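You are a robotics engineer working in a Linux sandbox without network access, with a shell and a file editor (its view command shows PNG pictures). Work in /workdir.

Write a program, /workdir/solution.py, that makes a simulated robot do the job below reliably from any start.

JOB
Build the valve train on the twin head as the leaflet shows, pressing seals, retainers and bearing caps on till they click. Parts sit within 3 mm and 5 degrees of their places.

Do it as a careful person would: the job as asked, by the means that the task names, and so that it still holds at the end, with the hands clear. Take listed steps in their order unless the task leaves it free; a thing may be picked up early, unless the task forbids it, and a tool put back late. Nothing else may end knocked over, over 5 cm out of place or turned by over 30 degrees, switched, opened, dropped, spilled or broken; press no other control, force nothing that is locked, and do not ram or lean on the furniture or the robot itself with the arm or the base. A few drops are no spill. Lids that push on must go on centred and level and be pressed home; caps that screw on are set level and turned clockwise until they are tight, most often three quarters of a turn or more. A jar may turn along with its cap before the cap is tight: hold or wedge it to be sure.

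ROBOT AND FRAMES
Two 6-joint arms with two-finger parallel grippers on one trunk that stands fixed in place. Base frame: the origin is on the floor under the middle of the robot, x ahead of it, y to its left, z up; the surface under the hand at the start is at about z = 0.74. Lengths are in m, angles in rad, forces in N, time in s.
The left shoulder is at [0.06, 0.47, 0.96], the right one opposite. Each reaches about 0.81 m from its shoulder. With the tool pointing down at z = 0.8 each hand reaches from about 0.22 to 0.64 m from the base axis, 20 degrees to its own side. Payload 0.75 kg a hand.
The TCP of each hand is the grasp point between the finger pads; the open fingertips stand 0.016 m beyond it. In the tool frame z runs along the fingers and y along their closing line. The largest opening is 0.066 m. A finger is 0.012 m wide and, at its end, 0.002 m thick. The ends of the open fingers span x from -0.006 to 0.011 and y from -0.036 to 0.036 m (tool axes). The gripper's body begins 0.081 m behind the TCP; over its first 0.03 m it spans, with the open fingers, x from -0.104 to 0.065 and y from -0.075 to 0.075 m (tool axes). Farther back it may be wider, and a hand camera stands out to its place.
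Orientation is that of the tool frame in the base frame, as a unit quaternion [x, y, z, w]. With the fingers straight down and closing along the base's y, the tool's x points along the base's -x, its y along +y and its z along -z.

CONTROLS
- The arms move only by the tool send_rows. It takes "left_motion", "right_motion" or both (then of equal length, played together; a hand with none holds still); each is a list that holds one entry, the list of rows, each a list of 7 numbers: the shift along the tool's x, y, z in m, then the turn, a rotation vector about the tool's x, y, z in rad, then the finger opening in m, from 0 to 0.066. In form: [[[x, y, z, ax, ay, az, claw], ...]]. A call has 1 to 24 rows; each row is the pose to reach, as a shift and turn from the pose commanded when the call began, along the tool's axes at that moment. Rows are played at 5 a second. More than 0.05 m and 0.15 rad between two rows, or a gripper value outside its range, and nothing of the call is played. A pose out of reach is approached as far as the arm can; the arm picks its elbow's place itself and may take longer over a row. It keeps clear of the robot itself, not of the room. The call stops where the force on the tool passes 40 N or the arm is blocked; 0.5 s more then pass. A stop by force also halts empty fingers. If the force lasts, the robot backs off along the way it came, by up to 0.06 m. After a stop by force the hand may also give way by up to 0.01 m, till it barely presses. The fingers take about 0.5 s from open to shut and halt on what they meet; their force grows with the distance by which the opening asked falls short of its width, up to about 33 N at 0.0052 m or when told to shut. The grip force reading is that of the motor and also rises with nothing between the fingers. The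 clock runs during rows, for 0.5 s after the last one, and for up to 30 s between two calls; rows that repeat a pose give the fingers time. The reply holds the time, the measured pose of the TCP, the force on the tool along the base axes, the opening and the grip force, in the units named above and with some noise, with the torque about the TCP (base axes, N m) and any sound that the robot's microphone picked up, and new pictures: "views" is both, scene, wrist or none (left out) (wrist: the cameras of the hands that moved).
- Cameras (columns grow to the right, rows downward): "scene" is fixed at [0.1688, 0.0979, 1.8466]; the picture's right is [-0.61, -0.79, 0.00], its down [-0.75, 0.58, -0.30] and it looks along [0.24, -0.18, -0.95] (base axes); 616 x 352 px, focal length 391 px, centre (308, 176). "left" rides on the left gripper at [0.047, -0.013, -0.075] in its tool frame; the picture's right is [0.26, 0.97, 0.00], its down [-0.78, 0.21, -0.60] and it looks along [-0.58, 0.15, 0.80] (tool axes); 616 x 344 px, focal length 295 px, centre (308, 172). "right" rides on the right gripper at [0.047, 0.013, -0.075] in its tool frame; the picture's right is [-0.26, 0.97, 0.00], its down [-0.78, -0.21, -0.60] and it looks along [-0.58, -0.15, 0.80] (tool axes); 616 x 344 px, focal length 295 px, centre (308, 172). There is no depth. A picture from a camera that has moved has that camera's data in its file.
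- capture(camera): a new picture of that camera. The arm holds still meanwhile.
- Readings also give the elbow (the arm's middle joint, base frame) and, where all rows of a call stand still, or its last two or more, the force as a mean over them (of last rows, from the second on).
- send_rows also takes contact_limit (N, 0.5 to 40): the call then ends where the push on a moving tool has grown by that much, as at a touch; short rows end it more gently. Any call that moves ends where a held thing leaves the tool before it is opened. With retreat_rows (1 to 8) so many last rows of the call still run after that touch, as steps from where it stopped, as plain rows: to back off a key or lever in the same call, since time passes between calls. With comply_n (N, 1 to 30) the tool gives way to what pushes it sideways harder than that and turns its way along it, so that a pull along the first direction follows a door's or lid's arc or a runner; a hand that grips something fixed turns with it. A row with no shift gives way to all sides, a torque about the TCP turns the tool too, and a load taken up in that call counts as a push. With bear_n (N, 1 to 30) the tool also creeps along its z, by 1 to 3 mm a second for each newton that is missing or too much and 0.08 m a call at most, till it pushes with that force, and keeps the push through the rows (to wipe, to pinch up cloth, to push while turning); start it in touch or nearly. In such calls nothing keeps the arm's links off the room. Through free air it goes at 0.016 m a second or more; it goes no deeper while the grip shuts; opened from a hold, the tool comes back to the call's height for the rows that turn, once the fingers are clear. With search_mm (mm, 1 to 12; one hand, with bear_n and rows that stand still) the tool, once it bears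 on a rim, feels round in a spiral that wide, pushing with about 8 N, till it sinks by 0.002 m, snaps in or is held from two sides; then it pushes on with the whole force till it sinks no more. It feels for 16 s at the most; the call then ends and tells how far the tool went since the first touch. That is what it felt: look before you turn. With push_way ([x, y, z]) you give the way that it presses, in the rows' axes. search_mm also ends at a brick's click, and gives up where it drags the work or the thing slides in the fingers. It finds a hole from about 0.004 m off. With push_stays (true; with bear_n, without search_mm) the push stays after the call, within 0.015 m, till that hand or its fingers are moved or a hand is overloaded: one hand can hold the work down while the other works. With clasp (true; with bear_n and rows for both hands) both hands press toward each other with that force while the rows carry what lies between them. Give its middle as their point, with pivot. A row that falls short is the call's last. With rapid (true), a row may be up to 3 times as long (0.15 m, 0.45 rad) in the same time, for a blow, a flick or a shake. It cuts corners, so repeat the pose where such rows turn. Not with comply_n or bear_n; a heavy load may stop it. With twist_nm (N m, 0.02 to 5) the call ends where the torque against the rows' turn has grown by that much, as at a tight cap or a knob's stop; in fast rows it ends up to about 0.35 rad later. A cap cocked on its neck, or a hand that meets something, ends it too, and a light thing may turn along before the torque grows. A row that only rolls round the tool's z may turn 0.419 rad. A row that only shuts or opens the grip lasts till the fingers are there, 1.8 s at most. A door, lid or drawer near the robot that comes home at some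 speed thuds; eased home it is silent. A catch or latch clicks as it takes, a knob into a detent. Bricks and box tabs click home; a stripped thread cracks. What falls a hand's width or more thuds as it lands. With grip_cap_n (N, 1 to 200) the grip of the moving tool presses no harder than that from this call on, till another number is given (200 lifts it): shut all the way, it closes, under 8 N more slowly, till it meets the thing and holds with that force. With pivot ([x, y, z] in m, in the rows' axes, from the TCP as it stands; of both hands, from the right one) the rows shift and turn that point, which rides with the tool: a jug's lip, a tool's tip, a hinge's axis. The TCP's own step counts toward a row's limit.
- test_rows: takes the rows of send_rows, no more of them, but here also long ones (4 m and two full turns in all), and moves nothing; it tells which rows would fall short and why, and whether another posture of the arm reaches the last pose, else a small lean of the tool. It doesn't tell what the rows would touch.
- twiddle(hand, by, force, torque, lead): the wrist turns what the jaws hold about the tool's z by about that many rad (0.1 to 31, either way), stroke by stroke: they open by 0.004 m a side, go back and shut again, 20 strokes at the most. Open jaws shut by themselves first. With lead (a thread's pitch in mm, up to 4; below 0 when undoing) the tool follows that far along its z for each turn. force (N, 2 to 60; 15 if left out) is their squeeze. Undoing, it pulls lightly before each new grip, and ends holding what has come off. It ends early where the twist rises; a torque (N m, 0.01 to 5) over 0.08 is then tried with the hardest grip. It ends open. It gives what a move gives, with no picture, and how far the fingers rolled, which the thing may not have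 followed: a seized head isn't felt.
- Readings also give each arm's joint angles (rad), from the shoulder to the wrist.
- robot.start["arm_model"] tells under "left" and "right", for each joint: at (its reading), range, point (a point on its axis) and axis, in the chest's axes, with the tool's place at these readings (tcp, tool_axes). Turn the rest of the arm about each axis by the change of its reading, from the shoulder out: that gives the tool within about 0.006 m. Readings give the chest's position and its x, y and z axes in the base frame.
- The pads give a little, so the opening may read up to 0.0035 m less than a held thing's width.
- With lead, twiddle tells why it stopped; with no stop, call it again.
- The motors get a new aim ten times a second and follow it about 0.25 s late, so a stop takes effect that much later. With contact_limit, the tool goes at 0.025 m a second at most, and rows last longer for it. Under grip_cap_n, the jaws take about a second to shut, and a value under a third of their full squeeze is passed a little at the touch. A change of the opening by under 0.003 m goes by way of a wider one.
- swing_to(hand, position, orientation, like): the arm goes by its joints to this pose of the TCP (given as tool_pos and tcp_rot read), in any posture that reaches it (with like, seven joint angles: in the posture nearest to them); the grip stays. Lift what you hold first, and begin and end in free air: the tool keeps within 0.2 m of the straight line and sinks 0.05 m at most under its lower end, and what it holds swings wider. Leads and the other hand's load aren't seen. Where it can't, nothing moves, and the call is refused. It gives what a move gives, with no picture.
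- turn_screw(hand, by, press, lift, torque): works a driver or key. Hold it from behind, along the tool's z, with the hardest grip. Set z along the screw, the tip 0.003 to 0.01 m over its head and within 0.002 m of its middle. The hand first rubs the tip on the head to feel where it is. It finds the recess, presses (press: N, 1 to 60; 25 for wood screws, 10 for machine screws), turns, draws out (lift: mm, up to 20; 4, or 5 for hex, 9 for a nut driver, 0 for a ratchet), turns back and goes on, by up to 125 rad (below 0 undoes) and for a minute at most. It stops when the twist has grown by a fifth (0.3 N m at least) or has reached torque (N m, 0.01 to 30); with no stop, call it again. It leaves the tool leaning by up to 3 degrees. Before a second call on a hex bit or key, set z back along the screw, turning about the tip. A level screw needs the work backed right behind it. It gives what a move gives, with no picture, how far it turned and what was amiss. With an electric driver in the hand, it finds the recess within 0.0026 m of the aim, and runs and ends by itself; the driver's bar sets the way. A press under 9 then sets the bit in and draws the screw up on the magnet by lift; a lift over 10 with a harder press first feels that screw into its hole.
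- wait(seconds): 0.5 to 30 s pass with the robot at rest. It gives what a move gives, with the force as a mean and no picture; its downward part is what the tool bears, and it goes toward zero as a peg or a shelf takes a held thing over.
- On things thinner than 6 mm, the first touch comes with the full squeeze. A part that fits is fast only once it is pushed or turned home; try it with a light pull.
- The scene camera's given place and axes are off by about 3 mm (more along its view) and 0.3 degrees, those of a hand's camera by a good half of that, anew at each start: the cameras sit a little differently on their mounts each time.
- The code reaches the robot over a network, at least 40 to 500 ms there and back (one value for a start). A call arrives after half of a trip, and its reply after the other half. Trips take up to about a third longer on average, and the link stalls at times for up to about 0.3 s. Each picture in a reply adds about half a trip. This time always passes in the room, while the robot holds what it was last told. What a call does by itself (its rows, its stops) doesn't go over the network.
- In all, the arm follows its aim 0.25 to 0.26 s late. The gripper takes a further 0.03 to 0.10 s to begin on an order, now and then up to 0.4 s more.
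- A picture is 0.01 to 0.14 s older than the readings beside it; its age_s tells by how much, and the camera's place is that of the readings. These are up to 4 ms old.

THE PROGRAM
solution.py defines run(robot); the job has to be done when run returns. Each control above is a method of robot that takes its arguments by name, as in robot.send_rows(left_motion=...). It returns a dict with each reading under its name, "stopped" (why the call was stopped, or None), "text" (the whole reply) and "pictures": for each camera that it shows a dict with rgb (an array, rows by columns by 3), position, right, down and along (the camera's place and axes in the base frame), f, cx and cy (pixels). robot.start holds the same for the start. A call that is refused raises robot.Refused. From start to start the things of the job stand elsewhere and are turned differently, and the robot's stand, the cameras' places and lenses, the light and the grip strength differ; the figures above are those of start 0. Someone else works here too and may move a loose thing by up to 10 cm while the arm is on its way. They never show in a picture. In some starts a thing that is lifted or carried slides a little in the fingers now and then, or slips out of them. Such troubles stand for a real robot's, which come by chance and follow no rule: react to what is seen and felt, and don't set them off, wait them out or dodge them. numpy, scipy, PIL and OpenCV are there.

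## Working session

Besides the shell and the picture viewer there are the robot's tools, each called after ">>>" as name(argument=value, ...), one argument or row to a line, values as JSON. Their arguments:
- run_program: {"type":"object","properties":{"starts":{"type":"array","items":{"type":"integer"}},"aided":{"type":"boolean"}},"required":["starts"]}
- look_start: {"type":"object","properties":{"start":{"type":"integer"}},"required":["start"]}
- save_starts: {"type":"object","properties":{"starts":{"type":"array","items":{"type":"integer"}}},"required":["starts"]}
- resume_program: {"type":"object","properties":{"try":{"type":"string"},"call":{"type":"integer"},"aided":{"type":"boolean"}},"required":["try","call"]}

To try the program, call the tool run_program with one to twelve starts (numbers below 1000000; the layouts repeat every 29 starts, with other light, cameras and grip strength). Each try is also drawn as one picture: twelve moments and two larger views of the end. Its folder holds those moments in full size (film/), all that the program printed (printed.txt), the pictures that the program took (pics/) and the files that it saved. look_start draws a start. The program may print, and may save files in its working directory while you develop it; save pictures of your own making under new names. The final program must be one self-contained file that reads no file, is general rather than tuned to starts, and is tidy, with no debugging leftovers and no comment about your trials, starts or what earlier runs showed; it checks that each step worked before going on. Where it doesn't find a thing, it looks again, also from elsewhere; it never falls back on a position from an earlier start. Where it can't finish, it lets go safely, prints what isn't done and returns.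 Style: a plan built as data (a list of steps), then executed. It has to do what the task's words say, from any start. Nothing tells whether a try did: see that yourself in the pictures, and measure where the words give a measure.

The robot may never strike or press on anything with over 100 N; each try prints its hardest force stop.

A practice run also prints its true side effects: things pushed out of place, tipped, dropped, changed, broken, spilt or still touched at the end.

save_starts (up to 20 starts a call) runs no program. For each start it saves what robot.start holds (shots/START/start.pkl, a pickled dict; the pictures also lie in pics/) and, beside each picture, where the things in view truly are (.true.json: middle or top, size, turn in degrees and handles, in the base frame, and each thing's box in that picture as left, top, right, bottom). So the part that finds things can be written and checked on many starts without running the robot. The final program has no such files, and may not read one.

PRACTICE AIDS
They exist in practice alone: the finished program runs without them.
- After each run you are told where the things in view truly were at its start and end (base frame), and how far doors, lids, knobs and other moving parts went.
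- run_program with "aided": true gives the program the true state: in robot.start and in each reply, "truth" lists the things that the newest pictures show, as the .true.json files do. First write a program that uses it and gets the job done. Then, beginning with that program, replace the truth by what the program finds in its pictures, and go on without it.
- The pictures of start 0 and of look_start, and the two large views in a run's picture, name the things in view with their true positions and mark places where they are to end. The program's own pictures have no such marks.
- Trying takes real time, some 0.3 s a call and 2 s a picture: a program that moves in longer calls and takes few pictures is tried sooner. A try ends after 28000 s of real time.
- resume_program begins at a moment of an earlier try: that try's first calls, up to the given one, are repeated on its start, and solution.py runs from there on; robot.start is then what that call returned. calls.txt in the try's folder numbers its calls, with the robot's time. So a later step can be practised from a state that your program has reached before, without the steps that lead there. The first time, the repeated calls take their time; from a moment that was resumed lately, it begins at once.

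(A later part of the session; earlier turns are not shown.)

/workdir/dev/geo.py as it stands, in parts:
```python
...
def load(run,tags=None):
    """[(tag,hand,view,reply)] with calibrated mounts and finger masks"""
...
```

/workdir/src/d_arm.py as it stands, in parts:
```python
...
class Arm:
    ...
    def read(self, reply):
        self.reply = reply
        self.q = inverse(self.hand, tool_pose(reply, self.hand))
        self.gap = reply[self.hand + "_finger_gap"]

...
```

```bash
cd /workdir; tail -n +150 runs/009_start0/notes.txt | grep -v "! None stops so far: 1, the hardest at 43 N$" | sed 's/stops so far: 1, the hardest at 43 N//' | cut -c1-200 | grep -v "align\|near\| head " | head -260
```

```text
[136 236s] refit 0.91 120.98 [-1.7  2.3 -1.5 -0.9  0.6  0. ]
[137 238s] refit 0.86 255.01 [-1.7  2.2 -1.1 -0.9  1.2 -0. ]
[140 240s] at [ 0.3 -0.6  2.4]
[141 241s] shut 22.8 [ 0.2 -0.1  0.1  0.1 -0.2 -0. ] 33.3
[143 245s] hold 0.79 98.43 [-0.7 -0.2  1.   0.1  0.9 -0. ]
[144 246s] hold 0.72 88.55 [ 0.2  0.   0.1  0.3 -3.7 -0. ]
[150 251s] in 1 [0.2 0.5 4.9] [ 0.1 -1.   2.4] 22.5
[151 252s] down [ 0.3  0.3 -0. ] [-8.2 -8.7  2.8] 22.5
[152 254s] pressed [ 1.8  1.7 -0.4] [-6.2 -6.1 19.9] 22.3
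[155 259s] == spring retainer right cost 1.49 tilt 13.0 [37.1  8.1 74. ] to [-21.   0.  95.]
[156 262s] refit 0.92 120.14 [-2.8  2.8 -2.4 -0.8  0.7 -0. ]
[157 264s] refit 0.87 257.03 [-2.9  2.7 -1.9 -0.6  1.1  0. ]
[158 265s] at [-0.6 -1.  -0.1]
[159 266s] shut 22.3 [-0.  -0.3 -0.8 -0.1  0.  -0.1] 33.1
[161 270s] hold 0.94 114.1 [-0.7 -0.2  1.   0.5  0.4 -0.1]
[162 271s] hold 0.87 103.03 [ 0.1  0.  -0.1  0.2  0.1 -0.1]
[164 273s] in 1 [0.9 0.6 1.5] [0.2 0.7 1.9] 22.3
[165 274s]   ! None heard: snap / 
[165 274s] down [ 0.2  0.5 -1.2] [ 9.5 10.2 -2.3] 22.3
[166 276s] pressed [ 1.5  1.3 -1.9] [-7.1 -8.6 20.3] 22.3
[169 281s] == spring retainer left cost 1.55 tilt 13.0 [38.1 31.3 74.6] to [-63.   0.  95.]
[171 287s] refit 0.82 107.72 [-2.3  4.3 -1.6 -1.3  0.6  0.1]
[172 289s] refit 0.77 227.0 [-2.3  4.  -1.  -1.4  0.7  0. ]
[175 291s] at [-0.9  1.   0.3]
[176 292s] shut 23.0 [-0.5 -0.2 -0.2 -0.2  0.1 -0. ] 33.1
[178 298s] hold 0.83 103.57 [ 0.1  0.3 -0.5  1.  -0.1 -0.2]
[179 299s] hold 0.77 98.3 [ 0.   0.  -0.   0.5 -0.1 -0.1]
[185 304s] in 1 [0.8 0.  4.3] [ 1.3 -2.4  1.8] 23.0
[186 305s] down [ 1.1 -0.4  0.3] [-9.5 10.3  1.9] 23.0
[187 307s]   ! None heard: snap / 
[187 307s] pressed [ 5.2 -4.6 -8.6] [-2.4  3.5 15.4] 22.8
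[190 311s] == spring retainer right cost 1.77 tilt 22.0 [58.4 -8.2 74. ] to [63.  0. 95.]
[192 317s] refit 0.92 113.53 [-1.4  6.  -1.2 -0.4  0.6 -0. ]
[193 319s] refit 0.85 241.93 [-1.6  5.5 -0.3 -1.1  0.8  0. ]
[195 320s] at [-1.1  0.  -0.3]
[196 322s] shut 22.8 [-1.2 -0.4 -0.7 -0.1  0.3  0.1] 33.3
[198 325s] hold 0.94 115.48 [-0.1 -0.3  0.9  0.2 -0.4 -0.1]
[199 326s] hold 0.93 112.66 [-0.1 -0.   0.2 -0.   0.   0. ]
[203 330s] in 1 [2.3 1.2 7.8] [-2.2 -1.8  6.6] 22.8
[204 335s]   ! stopped in row 4 (right hand): it sank and bears again, or is held from two sides; the commanded pose is now the measured one the right tool went since the first touch: [0.0, 0.0003, -0
[204 335s] searched [  2.2   1.2 -18.5] [-2.2 -1.8  6.4] 22.8
[205 336s]   ! None heard: snap / 
[205 336s] down [ 1.2  0.9 -4.4] [ 4.6  5.3 -6.7] 23.0
[206 338s] pressed [ 6.7  5.6 -8.6] [-4.8 -4.5 15.8] 22.8
[209 343s] == cam housing right cost 0.95 tilt 4.0 [ 33.9 -33.4  74. ] to [ 0.   0.  81.5]
[210 346s] refit 0.72 278.96 [ 0.   2.9 -1.6  0.7  0.  -0.1]
[211 347s] refit 0.65 513.5 [-0.1  2.6 -1.2  0.6  0.2 -0.1]
[213 349s] at [0.3 0.2 0.9]
[214 350s] shut 52.0 [ 0.4  0.5  0.2 -0.2 -0.1 -0.3] 33.5
[216 354s] hold 0.62 221.45 [-0.1 -0.3  0.4  1.   0.8  0.3]
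[217 356s] hold 0.58 205.11 [ 0.  -0.   0.1  0.  -0.  -0.1]
[223 361s] in 15 [-3.  -0.7  3.7] [18.1 17.2 -6.9] 52.0
[224 362s] down [-2.1  0.2  0.8] [ 3.5  4.3 -3. ] 52.0
[227 365s] == tappet right cost 0.81 tilt 4.0 [33.1  2.4 74. ] to [63.  0. 85.]
[228 368s] refit 0.84 86.13 [-2.2  2.7 -3.2  0.   0.3 -0. ]
[229 370s] refit 0.63 170.3 [-2.3  1.9 -1.2 -1.3  0.6 -0. ]
[232 372s] at [0.3 0.5 3.1]
[233 374s] shut 28.8 [-0.9  0.1  0.1 -0.2  0.3 -0.1] 33.5
[235 377s] hold 0.8 93.28 [-0.2 -0.1  0.6 -0.1 -0.4  0. ]
[236 378s] hold 0.79 90.81 [ 0.1  0.  -0.2  0.3  0.  -0. ]
[241 383s] in 8 [ 0.  -0.3  8.8] [2.4 1.8 2.3] 28.8
[242 384s] down [ 0.1 -0.5  6. ] [5.4 5.3 6.9] 28.8
[245 388s] == tappet left cost 1.86 tilt 13.0 [43.9 31.3 74.6] to [-63.   0.  85.]
[247 394s] refit 0.82 92.02 [-2.   5.2 -3.2  0.4  0.8 -0. ]
[248 395s] refit 0.72 200.84 [-2.4  4.4 -0.8  0.3  0.6 -0. ]
[251 397s] at [-0.4  0.1  0.5]
[252 399s] shut 28.8 [ 0.1  0.3  0.2 -0.  -0.   0.2] 33.0
[254 405s] hold 0.89 108.57 [-0.1  0.1 -0.5  0.2 -0.  -0. ]
[255 406s] hold 0.5 62.01 [ 0.   0.1 -0.2 -0.2 -1.7  0. ]
[259 410s] in 8 [ 0.5 -0.2  5.9] [-0.3  2.   7.4] 28.5
[260 411s] down [ 0.5 -0.   6.1] [-5.   4.7  2.7] 28.8
[263 414s] == tappet left cost 2.86 tilt 22.0 [40.  41.3 74. ] to [-21.   0.  85.]
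[265 422s] refit 0.85 72.67 [-3.   4.5 -1.2 -0.2  0.4  0. ]
[266 423s] refit 0.64 161.62 [-3.   4.3 -0.9 -0.4  0.2 -0. ]
[269 426s] at [-0.5  0.4  0.6]
[270 427s] shut 28.8 [-1.2  1.   0.5  0.   0.2  0. ] 33.5
[273 435s] hold 0.83 104.17 [ 0.4  0.2 -0.2 -0.  -0.5  0. ]
[274 436s] hold 0.58 74.16 [ 0.1 -0.1 -0.5  0.2  1.2 -0.1]
[280 442s] in 8 [ 3.2 -4.  18.2] [-1.8  3.7  8.6] 28.8
[281 447s]   ! stopped in row 4 (left hand): it sank and bears again, or is held from two sides; the commanded pose is now the measured one the left tool went since the first touch: [-0.001, 0.0022, -
[281 447s] searched [ 1.5 -1.6  8.2] [-2.4  3.9  0. ] 28.8
[282 448s] down [ 1.4 -1.3  8.3] [-0.7  0.8  0.6] 28.8
[285 451s] == tappet left cost 4.15 tilt 30.0 [29.2 20.  74. ] to [21.  0. 85.]
[286 456s] refit 0.92 47.86 [-0.5  4.2 -1.3  0.2  0.2  0. ]
[287 457s] refit 0.7 150.05 [-1.4  3.1  0.2  0.   0.2 -0. ]
[290 459s] at [ 0.8  1.1 -0.1]
[291 461s] shut 28.8 [ 0.  -0.1  0.2 -0.  -0.   0.1] 32.7
[293 466s] hold 0.85 102.97 [ 0.2  0.1 -0.4  0.2 -0.2 -0.1]
[294 467s]   ! None heard: snap / 
[294 467s] hold 0.88 107.09 [-0.   0.   0.1  0.3  2.3 -0.2]
[298 471s] in 8 [-0.  -1.2  6.9] [ 1.3 -3.  12.2] 28.8
[299 472s] down [-0.5 -0.9  7.1] [ 2.6 -3.3  1.3] 28.8
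[302 475s] == camshaft right cost 0.86 tilt 13.0 [ 44.6 -35.5  77. ] to [  0.    0.  123.7]
[304 481s] refit 0.57 104.59 [ 0.5  3.8  2.2 -0.8  0.2 -0.2]
[305 483s] refit 0.55 218.54 [ 0.4  3.8  2.5 -0.9  0.2 -0.2]
[306 484s] at [ 1.1 -0.1  0.5]
[307 485s] shut 15.4 [ 0.6 -0.  -0.4 -0.3 -0.4 -0. ] 33.1
[309 490s] hold 0.41 73.19 [-0.3  0.3  0.9  0.1  1.2  0.3]
[310 491s] hold 0.45 79.46 [ 1.3  0.4 -1.8  0.   0.7  0.1]
[316 496s] in 4 [-0.8 -1.2  2.5] [ 5.9  5.4 -3.5] 15.4
[317 497s] down [ 0.3 -0.2  2. ] [6.7 4.3 2.2] 15.4
[320 501s] == bearing cap right cost 0.4 tilt 4.0 [ 54.6 -33.7  74. ] to [ 98.2   0.  123.7]
[321 506s] refit 0.73 113.79 [-0.4  4.9 -2.7  1.4  4.3  0.7]
[322 507s] refit 0.53 206.99 [ 0.4  4.8 -0.6 -0.6 -3.6  0.4]
[325 510s] at [ 2.  -0.3  0.1]
[326 511s] shut 51.1 [ 0.2  0.2  0.2 -0.  -0.1  0. ] 32.8
[328 517s] hold 0.6 116.68 [-0.2 -0.3 -0.3  0.  -1.6 -0.1]
[329 519s] hold 0.55 106.0 [ 0.1 -0.1 -0.2  0.2 -0.1  0.1]
[335 524s] in 0 [ 0.  -0.   5.3] [ 0.2  0.  14.7] 51.1
[336 531s]   ! stopped in row 4 (right hand): it sank and bears again, or is held from two sides; the commanded pose is now the measured one the right tool went since the first touch: [0.0007, 0.0027,
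[336 531s] searched [ 1.   2.8 -2.7] [-0.5  0.2  3.3] 51.1
[337 533s] pressed [ 1.6  3.  -3.1] [-7.4 -5.5 21. ] 51.3
[340 537s] == bearing cap right cost 1.53 tilt 22.0 [ 62.8 -15.6  74. ] to [35.5  6.  74. ]
[341 543s] refit 0.89 109.08 [ 1.3  9.5 -5.9  2.3 -1.  -0.1]
[342 544s] refit 0.52 176.86 [-1.3  6.9 -1.4  2.9 -1.3 -0.9]
[344 546s] at [ 0.4 -0.4  0.7]
[345 547s] shut 19.3 [-0.5 -1.9 -0.  -0.1  0.4 -0.5] 32.8
[349 555s] set [-0.1  2.3 -2. ]
[351 558s] == bearing cap left cost 0.8 tilt 13.0 [35.5  6.2 74. ] to [-98.2   0.  123.7]
[353 565s] refit 0.7 151.63 [ 0.4  0.4 -1.7  3.   2.   0.5]
[354 567s] refit 0.58 266.33 [-0.5  0.5 -0.3  2.3  3.3 -0.3]
[357 569s] at [ 1.2 -1.   1.3]
[358 571s] shut 51.1 [-0.4 -0.1 -0.1 -0.  -0.  -0. ] 33.0
[360 575s] hold 0.71 135.88 [-0.2  0.2  0.3 -0.4 -0.4  0.1]
[361 576s] hold 0.7 133.62 [-0.   0.1  0.1 -0.1  0.  -0. ]
[365 580s] in 0 [ 0.6 -0.5 -0.2] [ 11.4 -10.   -0.5] 51.1
[366 582s]   ! None heard: snap / 
[366 582s] pressed [ 1.6 -2.3 -3.3] [-6.2  7.9 21. ] 51.1
```

View /workdir/runs/009_start0/film.png

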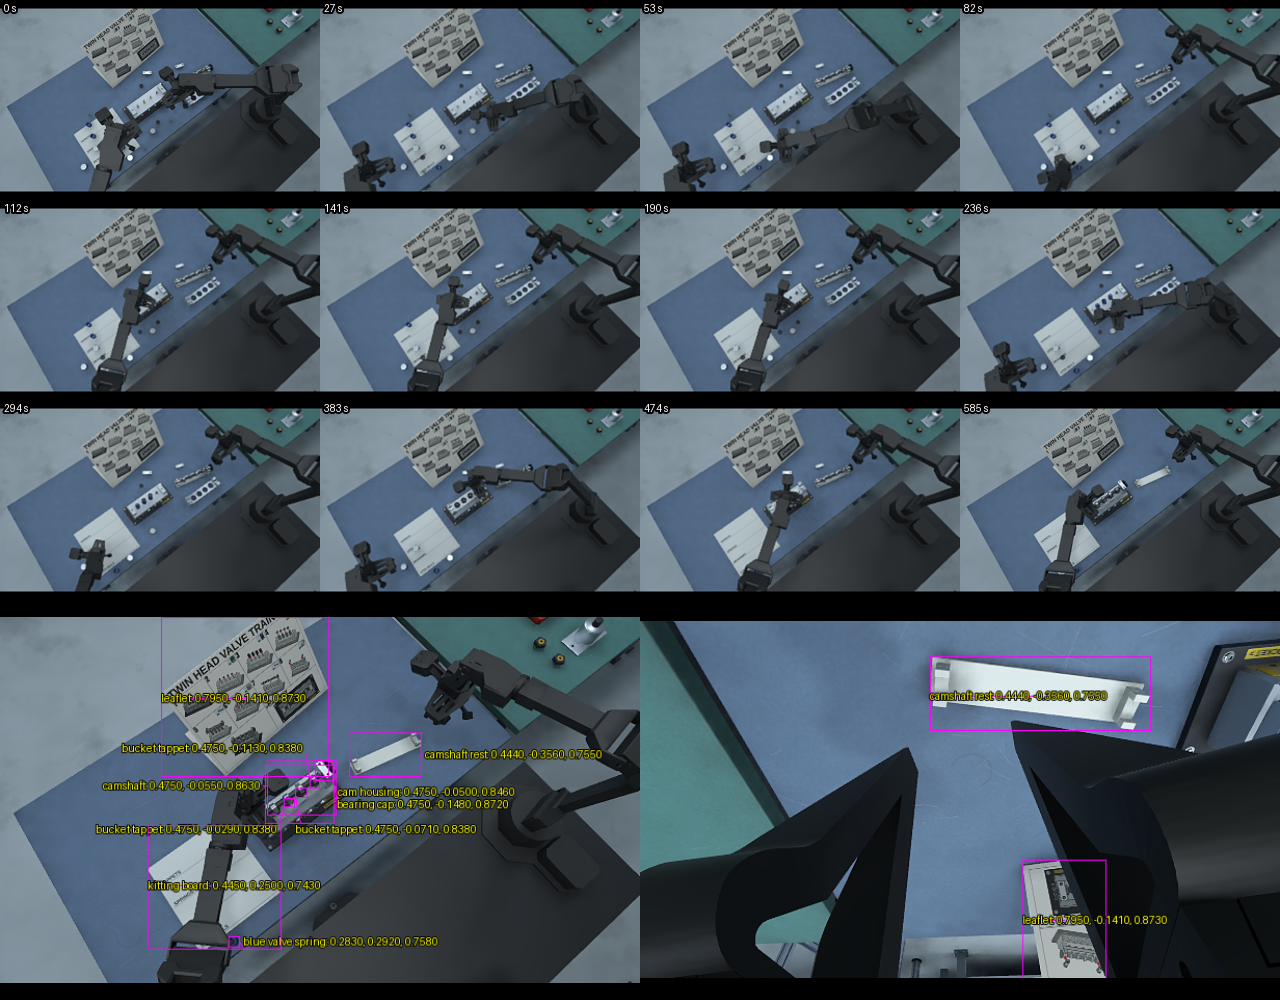

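```bash
cd /workdir; cat > dev/an1.py <<'E'
exec(open('/workdir/dev/geo.py').read())
run=sys.argv[1]; a,b=int(sys.argv[2]),int(sys.argv[3]); pat=sys.argv[4] if len(sys.argv)>4 else None
L=pickle.load(open(f'runs/{run}/log.pkl','rb'))
for i in range(a,b+1):
    n,kw,r=L[i]
    h='left' if 'left_motion' in kw else 'right'
    rows=kw[h+'_motion'][0]
    opts={k:v for k,v in kw.items() if 'motion' not in k and k!='push_way'}
    x=[l for l in r['text'].split('\n') if not l.startswith(('left_','right_','chest','time','taken','stops so')) and 'joints allow' not in l and l.strip()]
    print(i,round(r['time'],1),h[0],len(rows),np.array(rows[-1])*1000,opts,'pos',np.array(r[h+'_tool_pos'])*1000,'F',np.array(r[h+'_wrist_force']),'gap',r[h+'_finger_gap'],x)
    if pat and r.get('truth'):
        for t in r['truth']:
            if pat in t['name']: print('      ',t['name'],t.get('centre'),{k:v for k,v in t.items() if k not in('name','centre','box','size','yaw','boxes')})
E
python dev/an1.py 009_start0 20 28 seal; python dev/an1.py 009_start0 34 40 seal;  python dev/an1.py 009_start0 50 56 seal; python dev/an1.py 009_start0 70 76 seal
```

```text
20 37.9 r 1 [-2.42 -3.47 -4.59  0.99 -9.15  6.36  0.  ] {} pos [ 475.5 -115.   865.2] F [-2.6 -1.6 -3.5] gap 0.0131 []
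       stem seal [0.319, 0.345, 0.752] {'tilt': 0, 'foot_top_z': [0.746, 0.759]}
       stem seal [0.285, 0.117, 0.746] {'tilt': 0, 'foot_top_z': [0.74, 0.753]}
       stem seal [0.475, -0.113, 0.853] {'tilt': 1, 'foot_top_z': [0.847, 0.86]}
21 38.7 r 1 [ 1.13  3.18  1.94  0.63  0.23 -6.42  0.  ] {} pos [ 475.9 -114.3  863.9] F [ 9.4  7.6 -0.7] gap 0.0131 []
       stem seal [0.319, 0.345, 0.752] {'tilt': 0, 'foot_top_z': [0.746, 0.759]}
       stem seal [0.285, 0.117, 0.746] {'tilt': 0, 'foot_top_z': [0.74, 0.753]}
       stem seal [0.476, -0.113, 0.852] {'tilt': 0, 'foot_top_z': [0.846, 0.859]}
22 40.1 r 4 [ 4.59  0.32 24.05 -5.91 23.16 -1.24  0.  ] {} pos [ 474.9 -114.7  854.3] F [ 0.  -1.1  2. ] gap 0.0131 []
       stem seal [0.319, 0.345, 0.752] {'tilt': 0, 'foot_top_z': [0.746, 0.759]}
       stem seal [0.285, 0.117, 0.746] {'tilt': 0, 'foot_top_z': [0.74, 0.753]}
       stem seal [0.475, -0.113, 0.842] {'tilt': 0, 'foot_top_z': [0.836, 0.849]}
23 41.8 r 5 [ 3.88 -1.58 35.19 -2.41  6.18  3.5   0.  ] {} pos [ 475.4 -114.7  823.1] F [ 0.5 -0.2 12.2] gap 0.0131 ['heard: snap']
       stem seal [0.319, 0.345, 0.752] {'tilt': 0, 'foot_top_z': [0.746, 0.759]}
       stem seal [0.285, 0.117, 0.746] {'tilt': 0, 'foot_top_z': [0.74, 0.753]}
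       stem seal [0.475, -0.113, 0.812] {'tilt': 0, 'foot_top_z': [0.805, 0.818]}
24 43.9 r 8 [0. 0. 0. 0. 0. 0. 0.] {'views': 'wrist', 'bear_n': 20} pos [ 476.8 -113.8  820.3] F [-5.6 -4.7 22.8] gap 0.0131 []
       stem seal [0.319, 0.345, 0.752] {'tilt': 0, 'foot_top_z': [0.746, 0.759]}
       stem seal [0.285, 0.117, 0.746] {'tilt': 0, 'foot_top_z': [0.74, 0.753]}
       stem seal [0.475, -0.113, 0.812] {'tilt': 0, 'foot_top_z': [0.805, 0.818]}
25 46.4 r 2 [ 0.  0.  0.  0.  0.  0. 20.] {} pos [ 475.3 -112.5  820.8] F [1.2 1.6 0.1] gap 0.02 ['heard: pop']
       stem seal [0.319, 0.345, 0.752] {'tilt': 0, 'foot_top_z': [0.746, 0.759]}
       stem seal [0.285, 0.117, 0.746] {'tilt': 0, 'foot_top_z': [0.74, 0.753]}
       stem seal [0.475, -0.113, 0.811] {'tilt': 0, 'foot_top_z': [0.805, 0.818]}
26 47.6 r 3 [ -8.09  -1.2  -75.82   3.4  -15.4    3.35  20.  ] {} pos [ 471.4 -116.5  861. ] F [-0.3  0.5 -3.9] gap 0.02 []
       stem seal [0.319, 0.345, 0.752] {'tilt': 0, 'foot_top_z': [0.746, 0.759]}
       stem seal [0.285, 0.117, 0.746] {'tilt': 0, 'foot_top_z': [0.74, 0.753]}
       stem seal [0.475, -0.113, 0.811] {'tilt': 0, 'foot_top_z': [0.805, 0.818]}
27 49.2 r 2 [ 0.  0.  0.  0.  0.  0. 66.] {'views': 'wrist'} pos [ 472.2 -115.9  864.4] F [ 0.  -0.4 -3.2] gap 0.066 []
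       stem seal [0.319, 0.345, 0.752] {'tilt': 0, 'foot_top_z': [0.746, 0.759]}
       stem seal [0.618, 0.248, 0.746] {'tilt': 0, 'foot_top_z': [0.74, 0.753]}
       stem seal [0.285, 0.117, 0.746] {'tilt': 0, 'foot_top_z': [0.74, 0.753]}
       stem seal [0.475, -0.113, 0.811] {'tilt': 0, 'foot_top_z': [0.805, 0.818]}
28 53.3 r 14 [ -32.28  297.94   53.24  -60.28 -169.18 -290.07   66.  ] {'views': 'wrist'} pos [288.5 118.6 828.3] F [0.2 2.4 2.6] gap 0.066 []
       stem seal [0.319, 0.345, 0.752] {'tilt': 0, 'foot_top_z': [0.746, 0.759]}
       stem seal [0.285, 0.117, 0.746] {'tilt': 0, 'foot_top_z': [0.74, 0.753]}
       stem seal [0.475, -0.113, 0.811] {'tilt': 0, 'foot_top_z': [0.805, 0.818]}
34 61.9 r 12 [  61.26 -261.76  -84.53   88.3    35.08  275.53    0.  ] {'views': 'wrist'} pos [480.2 -73.8 891.3] F [-2.3 -0.8  0.9] gap 0.0131 []
       stem seal [0.319, 0.345, 0.752] {'tilt': 0, 'foot_top_z': [0.746, 0.759]}
       stem seal [0.479, -0.073, 0.879] {'tilt': 1, 'foot_top_z': [0.872, 0.886]}
       stem seal [0.475, -0.113, 0.811] {'tilt': 0, 'foot_top_z': [0.805, 0.818]}
35 63.0 r 2 [  7.26   6.74  24.   -15.6   13.74  -2.07   0.  ] {'views': 'wrist'} pos [476.3 -71.2 866.4] F [1.3 0.7 2.1] gap 0.0131 []
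       stem seal [0.319, 0.345, 0.752] {'tilt': 0, 'foot_top_z': [0.746, 0.759]}
       stem seal [0.475, -0.07, 0.854] {'tilt': 1, 'foot_top_z': [0.848, 0.861]}
       stem seal [0.475, -0.113, 0.811] {'tilt': 0, 'foot_top_z': [0.805, 0.818]}
36 64.4 r 4 [ 3.12  0.01 11.9   7.39  1.76  2.96  0.  ] {} pos [475.4 -70.3 855.2] F [-4.1 -4.8  4.2] gap 0.0131 []
       stem seal [0.319, 0.345, 0.752] {'tilt': 0, 'foot_top_z': [0.746, 0.759]}
       stem seal [0.475, -0.07, 0.843] {'tilt': 1, 'foot_top_z': [0.836, 0.85]}
       stem seal [0.475, -0.113, 0.811] {'tilt': 0, 'foot_top_z': [0.805, 0.818]}
37 66.0 r 5 [ 8.13 -1.94 32.94 -2.7  -0.04  9.17  0.  ] {} pos [476.2 -71.8 824. ] F [-2.6 -3.5 11.4] gap 0.0131 ['heard: snap']
       stem seal [0.319, 0.345, 0.752] {'tilt': 0, 'foot_top_z': [0.746, 0.759]}
       stem seal [0.475, -0.071, 0.812] {'tilt': 1, 'foot_top_z': [0.805, 0.818]}
       stem seal [0.475, -0.113, 0.811] {'tilt': 0, 'foot_top_z': [0.805, 0.818]}
38 68.2 r 8 [0. 0. 0. 0. 0. 0. 0.] {'views': 'wrist', 'bear_n': 20} pos [477.7 -70.4 821.4] F [-7.7 -8.1 21.4] gap 0.0131 []
       stem seal [0.319, 0.345, 0.752] {'tilt': 0, 'foot_top_z': [0.746, 0.759]}
       stem seal [0.475, -0.071, 0.812] {'tilt': 1, 'foot_top_z': [0.805, 0.818]}
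       stem seal [0.475, -0.113, 0.811] {'tilt': 0, 'foot_top_z': [0.805, 0.818]}
39 70.3 r 2 [ 0.  0.  0.  0.  0.  0. 20.] {} pos [477.  -70.1 821.7] F [-0.8  0.5 -0.1] gap 0.02 []
       stem seal [0.319, 0.345, 0.752] {'tilt': 0, 'foot_top_z': [0.746, 0.759]}
       stem seal [0.475, -0.071, 0.812] {'tilt': 0, 'foot_top_z': [0.805, 0.818]}
       stem seal [0.475, -0.113, 0.811] {'tilt': 0, 'foot_top_z': [0.805, 0.818]}
40 71.5 r 3 [-19.04  -1.4  -74.09   1.79 -14.72   2.42  20.  ] {} pos [474.6 -73.  862.8] F [ 0.2  1.2 -3.6] gap 0.02 []
       stem seal [0.319, 0.345, 0.752] {'tilt': 0, 'foot_top_z': [0.746, 0.759]}
       stem seal [0.475, -0.071, 0.812] {'tilt': 0, 'foot_top_z': [0.805, 0.818]}
       stem seal [0.475, -0.113, 0.811] {'tilt': 0, 'foot_top_z': [0.805, 0.818]}
50 91.8 l 3 [  -2.27    1.39   -2.54   -0.82 -133.25   -7.11    0.  ] {'views': 'wrist'} pos [477.5  13.7 868. ] F [10.  -9.9 -0.6] gap 0.0133 []
       stem seal [0.479, 0.011, 0.853] {'tilt': 4, 'foot_top_z': [0.846, 0.861]}
       stem seal [0.618, 0.248, 0.746] {'tilt': 0, 'foot_top_z': [0.74, 0.753]}
       stem seal [0.475, -0.071, 0.812] {'tilt': 0, 'foot_top_z': [0.805, 0.818]}
       stem seal [0.475, -0.113, 0.811] {'tilt': 0, 'foot_top_z': [0.805, 0.818]}
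51 92.7 l 1 [  0.04  -1.12  -5.21   5.74 -13.93  -3.62   0.  ] {} pos [475.6  14.2 871.1] F [ 9.3 -9.2 -1.8] gap 0.0133 []
       stem seal [0.477, 0.011, 0.856] {'tilt': 4, 'foot_top_z': [0.849, 0.864]}
       stem seal [0.618, 0.248, 0.746] {'tilt': 0, 'foot_top_z': [0.74, 0.753]}
       stem seal [0.475, -0.071, 0.812] {'tilt': 0, 'foot_top_z': [0.805, 0.818]}
       stem seal [0.475, -0.113, 0.811] {'tilt': 0, 'foot_top_z': [0.805, 0.818]}
52 94.1 l 4 [12.57  0.71 22.69  6.46 20.94 -6.31  0.  ] {} pos [473.9  16.2 860. ] F [ 1.7 -2.1  2.1] gap 0.0133 []
       stem seal [0.475, 0.012, 0.845] {'tilt': 5, 'foot_top_z': [0.838, 0.853]}
       stem seal [0.618, 0.248, 0.746] {'tilt': 0, 'foot_top_z': [0.74, 0.753]}
       stem seal [0.475, -0.071, 0.812] {'tilt': 0, 'foot_top_z': [0.805, 0.818]}
       stem seal [0.475, -0.113, 0.811] {'tilt': 0, 'foot_top_z': [0.805, 0.818]}
53 95.5 l 4 [12.34 -0.06 32.16 -6.35  4.04  1.97  0.  ] {} pos [474.6  15.8 833.8] F [-4.2  5.2  6.6] gap 0.0133 []
       stem seal [0.476, 0.012, 0.819] {'tilt': 5, 'foot_top_z': [0.812, 0.826]}
       stem seal [0.618, 0.248, 0.746] {'tilt': 0, 'foot_top_z': [0.74, 0.753]}
       stem seal [0.475, -0.071, 0.812] {'tilt': 0, 'foot_top_z': [0.805, 0.818]}
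       stem seal [0.475, -0.113, 0.811] {'tilt': 0, 'foot_top_z': [0.805, 0.818]}
54 97.7 l 8 [0. 0. 0. 0. 0. 0. 0.] {'views': 'wrist', 'bear_n': 20} pos [475.3  14.9 825.2] F [-15.   17.1  22.8] gap 0.0133 []
       stem seal [0.475, 0.013, 0.812] {'tilt': 1, 'foot_top_z': [0.805, 0.819]}
       stem seal [0.618, 0.248, 0.746] {'tilt': 0, 'foot_top_z': [0.74, 0.753]}
       stem seal [0.475, -0.071, 0.812] {'tilt': 0, 'foot_top_z': [0.805, 0.818]}
       stem seal [0.475, -0.113, 0.811] {'tilt': 0, 'foot_top_z': [0.805, 0.818]}
55 98.9 l 2 [ 0.  0.  0.  0.  0.  0. 20.] {} pos [476.7  12.1 823.4] F [-6.4  7.9 16.3] gap 0.02 []
       stem seal [0.475, 0.013, 0.813] {'tilt': 0, 'foot_top_z': [0.806, 0.819]}
       stem seal [0.618, 0.248, 0.746] {'tilt': 0, 'foot_top_z': [0.74, 0.753]}
       stem seal [0.475, -0.071, 0.812] {'tilt': 0, 'foot_top_z': [0.805, 0.818]}
       stem seal [0.475, -0.113, 0.811] {'tilt': 0, 'foot_top_z': [0.805, 0.818]}
56 100.1 l 3 [-29.39  -3.28 -67.75  -0.33 -13.17   6.37  20.  ] {} pos [474.6  13.5 861.5] F [ 2.2 -1.5 -3.9] gap 0.0202 []
       stem seal [0.475, 0.013, 0.813] {'tilt': 0, 'foot_top_z': [0.806, 0.819]}
       stem seal [0.618, 0.248, 0.746] {'tilt': 0, 'foot_top_z': [0.74, 0.753]}
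       stem seal [0.475, -0.071, 0.812] {'tilt': 0, 'foot_top_z': [0.805, 0.818]}
       stem seal [0.475, -0.113, 0.811] {'tilt': 0, 'foot_top_z': [0.805, 0.818]}
70 119.2 l 5 [ 6.77  0.16 12.3   3.28  5.48 -0.67  0.  ] {} pos [476.7 -31.5 855.5] F [ 2.9 -4.3  2.7] gap 0.0131 []
       stem seal [0.475, -0.029, 0.84] {'tilt': 1, 'foot_top_z': [0.833, 0.847]}
       stem seal [0.475, -0.071, 0.812] {'tilt': 0, 'foot_top_z': [0.805, 0.818]}
       stem seal [0.475, -0.113, 0.811] {'tilt': 0, 'foot_top_z': [0.805, 0.818]}
71 120.7 l 4 [13.24  2.82 30.66  1.13  3.65 -6.33  0.  ] {} pos [477.4 -32.  827.3] F [-2.   1.7  5.1] gap 0.0131 ['heard: snap']
       stem seal [0.475, -0.029, 0.812] {'tilt': 1, 'foot_top_z': [0.805, 0.818]}
       stem seal [0.475, -0.071, 0.812] {'tilt': 0, 'foot_top_z': [0.805, 0.818]}
       stem seal [0.475, -0.113, 0.811] {'tilt': 0, 'foot_top_z': [0.805, 0.818]}
72 122.8 l 8 [0. 0. 0. 0. 0. 0. 0.] {'views': 'wrist', 'bear_n': 20} pos [478.7 -33.8 826.6] F [-13.4  16.5  21.2] gap 0.0129 []
       stem seal [0.475, 0.013, 0.813] {'tilt': 0, 'foot_top_z': [0.806, 0.819]}
       stem seal [0.475, -0.029, 0.812] {'tilt': 1, 'foot_top_z': [0.805, 0.818]}
       stem seal [0.475, -0.071, 0.812] {'tilt': 0, 'foot_top_z': [0.805, 0.818]}
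       stem seal [0.475, -0.113, 0.811] {'tilt': 0, 'foot_top_z': [0.805, 0.818]}
73 124.1 l 2 [ 0.  0.  0.  0.  0.  0. 20.] {} pos [481.8 -34.1 823.7] F [-1.5  3.3 16.6] gap 0.0196 []
       stem seal [0.475, 0.013, 0.813] {'tilt': 0, 'foot_top_z': [0.806, 0.819]}
       stem seal [0.475, -0.029, 0.812] {'tilt': 0, 'foot_top_z': [0.805, 0.818]}
       stem seal [0.475, -0.071, 0.812] {'tilt': 0, 'foot_top_z': [0.805, 0.818]}
       stem seal [0.475, -0.113, 0.811] {'tilt': 0, 'foot_top_z': [0.805, 0.818]}
74 125.3 l 3 [-31.3   -2.98 -66.07  -0.02  -9.75   6.44  20.  ] {} pos [476.3 -29.9 857.5] F [ 2.3 -2.5 -3.8] gap 0.0198 []
       stem seal [0.475, 0.013, 0.813] {'tilt': 0, 'foot_top_z': [0.806, 0.819]}
       stem seal [0.475, -0.029, 0.812] {'tilt': 0, 'foot_top_z': [0.805, 0.818]}
       stem seal [0.475, -0.071, 0.812] {'tilt': 0, 'foot_top_z': [0.805, 0.818]}
       stem seal [0.475, -0.113, 0.811] {'tilt': 0, 'foot_top_z': [0.805, 0.818]}
75 126.7 l 2 [ 0.  0.  0.  0.  0.  0. 66.] {'views': 'wrist'} pos [476.8 -31.1 861. ] F [ 11.5 -11.5  -1.6] gap 0.066 []
       stem seal [0.475, 0.013, 0.813] {'tilt': 0, 'foot_top_z': [0.806, 0.819]}
       stem seal [0.475, -0.029, 0.812] {'tilt': 0, 'foot_top_z': [0.805, 0.818]}
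       stem seal [0.475, -0.071, 0.812] {'tilt': 0, 'foot_top_z': [0.805, 0.818]}
       stem seal [0.475, -0.113, 0.811] {'tilt': 0, 'foot_top_z': [0.805, 0.818]}
76 130.5 l 13 [ 251.62  191.55  -86.16 -246.11  132.18 -639.64   66.  ] {'views': 'wrist'} pos [502.1 290.  847.8] F [-5.1  1.5  1.8] gap 0.066 []
       stem seal [0.475, -0.029, 0.812] {'tilt': 0, 'foot_top_z': [0.805, 0.818]}
       stem seal [0.475, -0.071, 0.812] {'tilt': 0, 'foot_top_z': [0.805, 0.818]}
       stem seal [0.475, -0.113, 0.811] {'tilt': 0, 'foot_top_z': [0.805, 0.818]}
```

```bash
cd /workdir; cat runs/009_start19/notes.txt | cut -c1-200 | grep -v "near" | head -170; cat runs/009_start19/printed.txt | tail -20
```

```text
[8 22s] [4, 4, 4, 1, 4, 1, 2]
[8 22s] == stem seal right cost 0.63 tilt 4.0 [32.6 -9.7 73.9] to [21.   0.  64.5]
[9 26s] refit 0.87 82.44 [-1.  -1.   1.6  0.  -0.  -0. ]
[10 27s] refit 0.66 149.0 [-0.4 -0.7 -0.4  0.5 -0.2 -0. ]
[12 29s] at [-0.5 -0.2  0.5]
[13 30s] shut 13.3 [-0.9  0.8 -0.2  0.2  0.2 -0.2] 33.2
[15 33s] hold 0.61 55.16 [ 0.8  0.3 -2.1 -0.1 -1.3  0. ]
[15 33s] head 0.71 407.77 [ 0.1 -0.9 -1.4 -0.   0.6 -0.3]
[16 34s] hold 0.53 49.96 [ 0.6  0.2 -1.   0.1 -1.6 -0. ]
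[16 34s] head 0.73 380.07 [-0.3 -0.4 -0.  -0.   0.1  0. ]
[16 34s] align [ 0.3 -1.4 -0.7]
[17 35s] align [ 0.8 -1.2  2.1]
[18 36s] align [-0.1  0.5  1.6]
[19 37s] in 32 [ 0.4 -0.1 35.1] [-0.6 -0.7  8.7] 13.3
[20 39s]   ! None heard: snap
[20 39s] down [-0.2 -0.4  2.6] [-2.7 -3.  16. ] 13.3
[21 41s] pressed [0.3 0.3 1.3] [-6.7 -6.9 21.7] 13.3
[24 46s] == stem seal right cost 0.96 tilt 4.0 [23.1 10.4 73.9] to [63.   0.  64.5]
[25 50s] refit 0.83 85.38 [-2.2 -1.7  1.9  0.1  0.3 -0. ]
[26 51s]   ! None right hand out of reach, approached as far as the arm can: row 2 (row 2: the arm would meet the robot's body; short by 0.015 m and 0.0 rad)
[26 51s] refit 0.62 121.85 [-1.9 -0.9 -2.2 -0.1  0.9  0. ]
[27 52s]   ! None right hand out of reach, approached as far as the arm can: row 2 (row 2: the arm would meet the robot's body; short by 0.011 m and 0.0 rad)
[28 53s]   ! None right hand out of reach, approached as far as the arm can: row 1 (row 1: the arm would meet the robot's body; short by 0.007 m and 0.0 rad)
[29 54s]   ! None right hand out of reach, approached as far as the arm can: row 1 (row 1: the arm would meet the robot's body; short by 0.007 m and 0.0 rad)
[29 54s] at [ 0.5  2.5 -0.7]
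[30 55s] shut 13.3 [-0.5 -0.3 -0.9 -0.1  0.2 -0.2] 32.6
[32 59s] hold 0.73 70.37 [ 0.8  0.2 -1.2  0.6 -0.  -0. ]
[32 59s] head 0.69 458.81 [-0.1 -0.9 -1.  -0.   0.4 -0.2]
[33 61s] hold 0.68 65.93 [ 0.   0.  -0.1  0.1  0.1 -0. ]
[33 61s] head 0.75 424.91 [ 0.2 -0.2 -0.  -0.  -0.1 -0. ]
[33 61s] align [-0.1 -1.  -8.7]
[34 62s] align [-0.1  0.6  0.1]
[35 62s] align [-0.1 -0.4  2.1]
[36 64s] in 32 [-0.1 -0.5 32.7] [0.3 0.7 2.4] 13.3
[37 65s]   ! None heard: snap
[37 65s] down [-0.5 -0.9  2.5] [-1.4 -1.  10.7] 13.3
[38 67s] pressed [0.4 0.1 0.2] [-6.6 -4.5 19.7] 13.3
[41 72s] == stem seal left cost 1.62 tilt 13.0 [33.1 12.3 74.5] to [-63.    0.   64.5]
[43 78s] refit 0.69 76.03 [-0.1  1.5  3.7  0.5  0.6  0. ]
[44 79s] refit 0.47 113.63 [ 0.9  0.8  0.6  1.3 -1.3  0.2]
[47 82s] at [-2.3 -0.1 -1.2]
[48 83s] shut 13.0 [-3.1 -1.7 -0.3 -0.   0.2 -0. ] 33.0
[50 86s] hold 0.68 61.11 [ 1.  -0.1 -3.2 -1.   0.2  0.2]
[50 86s] head 0.77 325.27 [-0.3 -0.5  1.3  0.2  0.5  0. ]
[51 88s] hold 0.68 60.25 [ 0.3 -0.  -0.4 -0.3 -0.5  0.1]
[51 88s] head 0.77 277.03 [-0.2 -0.3  0.3  0.3 -0.1 -0. ]
[51 88s] align [-0.2 -1.2  5.7]
[52 88s] align [ 1.  -1.9 10.3]
[53 89s] align [ 1.2 -1.4 10.4]
[54 90s] align [ 1.  -0.5  3.9]
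[55 91s] align [ 0.4  0.  -1.6]
[56 93s] in 32 [ 1.1 -0.  35.5] [ 1.9 -2.1  2.3] 13.0
[57 94s] down [-0.3 -0.6  1.5] [ 1.3 -0.6  4.7] 13.0
[58 96s] pressed [ 0.2 -0.9  1.1] [-6.9 10.7 21.4] 13.0
[61 100s] == stem seal right cost 2.6 tilt 22.0 [23.  16.8 73.9] to [-21.    0.   64.5]
[63 108s] refit 0.78 72.32 [-1.5 -3.2  2.1  0.3  0.3 -0. ]
[64 110s]   ! None right hand out of reach, approached as far as the arm can: row 1 (row 1: the arm would meet the robot's body; short by 0.005 m and 0.0 rad)
[64 110s] refit 0.66 121.54 [-1.9 -2.5  0.9  0.7  0.7  0. ]
[65 111s]   ! None right hand out of reach, approached as far as the arm can: row 2 (row 2: the arm would meet the robot's body; short by 0.02 m and 0.0 rad)
[66 112s]   ! None right hand out of reach, approached as far as the arm can: row 1 (row 1: the arm would meet the robot's body; short by 0.018 m and 0.017 rad)
[67 112s]   ! None right hand out of reach, approached as far as the arm can: row 1 (row 1: the arm would meet the robot's body; short by 0.02 m and 0.017 rad)
[67 112s] at [-0.9  0.2 -8.5]
[68 114s] shut 0.0 [-4.5  0.9 -1.5 -0.   0.4  0.2] 25.9
[70 116s] == valve spring right cost 0.07 tilt 4.0 [28.4  0.8 74. ] to [63.  0. 62.]
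[71 119s] refit 0.74 73.59 [-0.6 -0.5 -2.   1.2 -1.1  0. ]
[72 121s] refit 0.65 141.19 [-0.1 -0.2 -3.5  1.  -0.8  0. ]
[75 123s] at [ 0.1 -0.3  0.4]
[76 124s] shut 22.3 [-0.2  0.   0.1 -0.1 -0.1 -0.1] 33.2
[78 128s] hold 0.69 57.16 [-0.7  0.1  0.6  1.3 -2.  -0. ]
[78 128s] head 0.7 486.43 [ 0.1 -0.7 -0.5  0.1  0.2 -0.1]
[79 129s] hold 0.72 58.92 [-0.4 -0.   0.5 -0.1  0.6  0. ]
[79 129s] head 0.72 376.26 [-0.3  0.  -0.4 -0.1  0.1 -0. ]
[79 129s] align [-1.3  0.1 -3.6]
[80 130s] align [-0.7  0.4 -1.6]
[81 131s] align [ 1.6 -0.2  3.1]
[82 132s] align [ 1.6 -0.2  2.7]
[83 132s] align [0.9 0.8 1.2]
[85 135s] in 34 [ 1.   0.5 37.2] [0.9 0.9 2.4] 22.3
[86 136s] down [ 1.1  0.1 -0.8] [ 0.6 -0.6  2.4] 22.3
[89 140s] == valve spring left cost 1.33 tilt 13.0 [26.3 41.2 74. ] to [-63.   0.  62.]
[91 147s] refit 0.73 76.15 [0.2 3.3 1.3 1.1 0.7 0. ]
[92 148s] refit 0.66 152.65 [ 0.6  2.8  0.2 -0.6 -0.3  0. ]
[94 150s] at [-0.5 -0.4 -0.2]
[95 151s] shut 22.3 [-0.6  0.6  0.3  0.2 -0.   0.2] 33.0
[97 157s] hold 0.55 50.89 [-1.   0.3  1.7 -1.1 -2.3  0.2]
[97 157s] head 0.65 413.27 [-0.  -0.1  2.   0.2  0.3  0.1]
[98 158s] hold 0.58 52.16 [-0.4  0.2  0.1  0.7  0.  -0.1]
[98 158s] head 0.65 366.34 [-0.1 -0.4 -0.2 -0.1  0.  -0.1]
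[98 158s] align [-2.  -2.6 -1.7]
[99 159s] align [-0.7  0.2 -0.6]
[100 160s] align [ 0.2 -1.4  8.4]
[101 161s] align [-0.7 -0.2 -1.6]
[102 162s] align [-1.4  1.2 -8.6]
[104 164s] in 34 [-0.3 -0.2 34.8] [  6.5 -10.    0.3] 22.3
[105 165s]   ! None heard: snap
[105 165s] down [ 1.  -0.2  0.6] [ 1.5 -1.4  2.6] 22.3
[108 169s] == valve spring left cost 1.73 tilt 22.0 [32.4 37.4 74. ] to [-21.   0.  62.]
[109 174s] refit 0.62 55.56 [ 2.   4.1 -0.9  0.9 -0.1  0. ]
[110 175s] refit 0.58 126.11 [ 2.2  3.4 -1.  -0.3 -0.2 -0. ]
[111 176s] at [-1.   0.5 -0.7]
[112 177s] shut 22.3 [-0.1 -0.2 -0.3 -0.1 -0.1 -0. ] 32.9
[114 184s] hold 0.61 57.8 [ 0.2  0.5  1.4 -0.9 -1.7  0.3]
[114 184s] head 0.72 278.43 [-0.4 -0.7  1.5  0.1  0.3 -0.1]
[115 185s] hold 0.61 59.39 [ 0.   0.  -0.1  0.4 -0.1 -0.2]
[115 185s] head 0.7 285.7 [ 0.1 -0.2  0.   0.1  0.  -0. ]
[115 185s] align [ 0.5 -0.3  0.4]
[116 186s] in 34 [ 1.2  0.7 33.3] [ 3.3 -4.6  1.5] 22.3
[117 188s] down [ 0.1 -1.2 -0.5] [-7.  11.9  5.2] 22.3
[120 191s] == valve spring left cost 3.01 tilt 30.0 [38.5 39.1 74. ] to [21.  0. 62.]
[121 196s] refit 0.8 45.67 [ 1.6  4.1  0.5  0.7 -0.4  0. ]
[122 198s] refit 0.6 117.27 [ 1.8  3.5  0.7 -0.1 -0.5 -0. ]
[125 200s] at [ 0.5 -0.3 -0. ]
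[126 201s] shut 22.7 [-1.1  0.7  0.2 -0.   0.4  0. ] 33.5
[129 209s] hold 0.47 46.01 [ 0.6  0.2 -0.6  0.5 -1.8 -0.3]
[129 209s] head 0.7 116.32 [-0.  -1.3  1.3 -0.   0.3 -0.2]
[130 210s] hold 0.42 40.96 [ 0.2 -0.1  0.1 -0.3 -0.7  0.1]
[130 210s] head 0.69 119.24 [ 0.1 -0.4  0.6  0.2  0.1 -0.1]
[130 210s] align [-0.3 -2.  -2.3]
[131 211s] align [ 2.8 -4.6  3. ]
[132 211s] align [ 4.7 -8.6 14.2]
[133 212s] align [ 12.6 -21.4   8.3]
[134 213s] align [ 38.5 -55.4   9.6]
  File "solution.py", line 1401, in run
    for k in KINDS: job.install(k); R.save()
                    ~~~~~~~~~~~^^^
  File "solution.py", line 1360, in install
    self.seat(move, held)
    ~~~~~~~~~^^^^^^^^^^^^
  File "solution.py", line 1307, in seat
    arm.run([arm.joints_for(goal(kind.entry + 1.5 * MM))])
    ~~~~~~~^^^^^^^^^^^^^^^^^^^^^^^^^^^^^^^^^^^^^^^^^^^^^^^
  File "solution.py", line 738, in run
    reply = self.robot.send_rows(**{self.hand + "_motion": self.rows_for(chunk)}, **views, **options)
  File "solution.py", line 1374, in call
    r=getattr(s.r,name)(**kw); s.n+=1; s.keep(name,kw,r)
           ~~~~~~~~~~~~^^
Refused: row 4 steps farther than a row can; nothing moved
```

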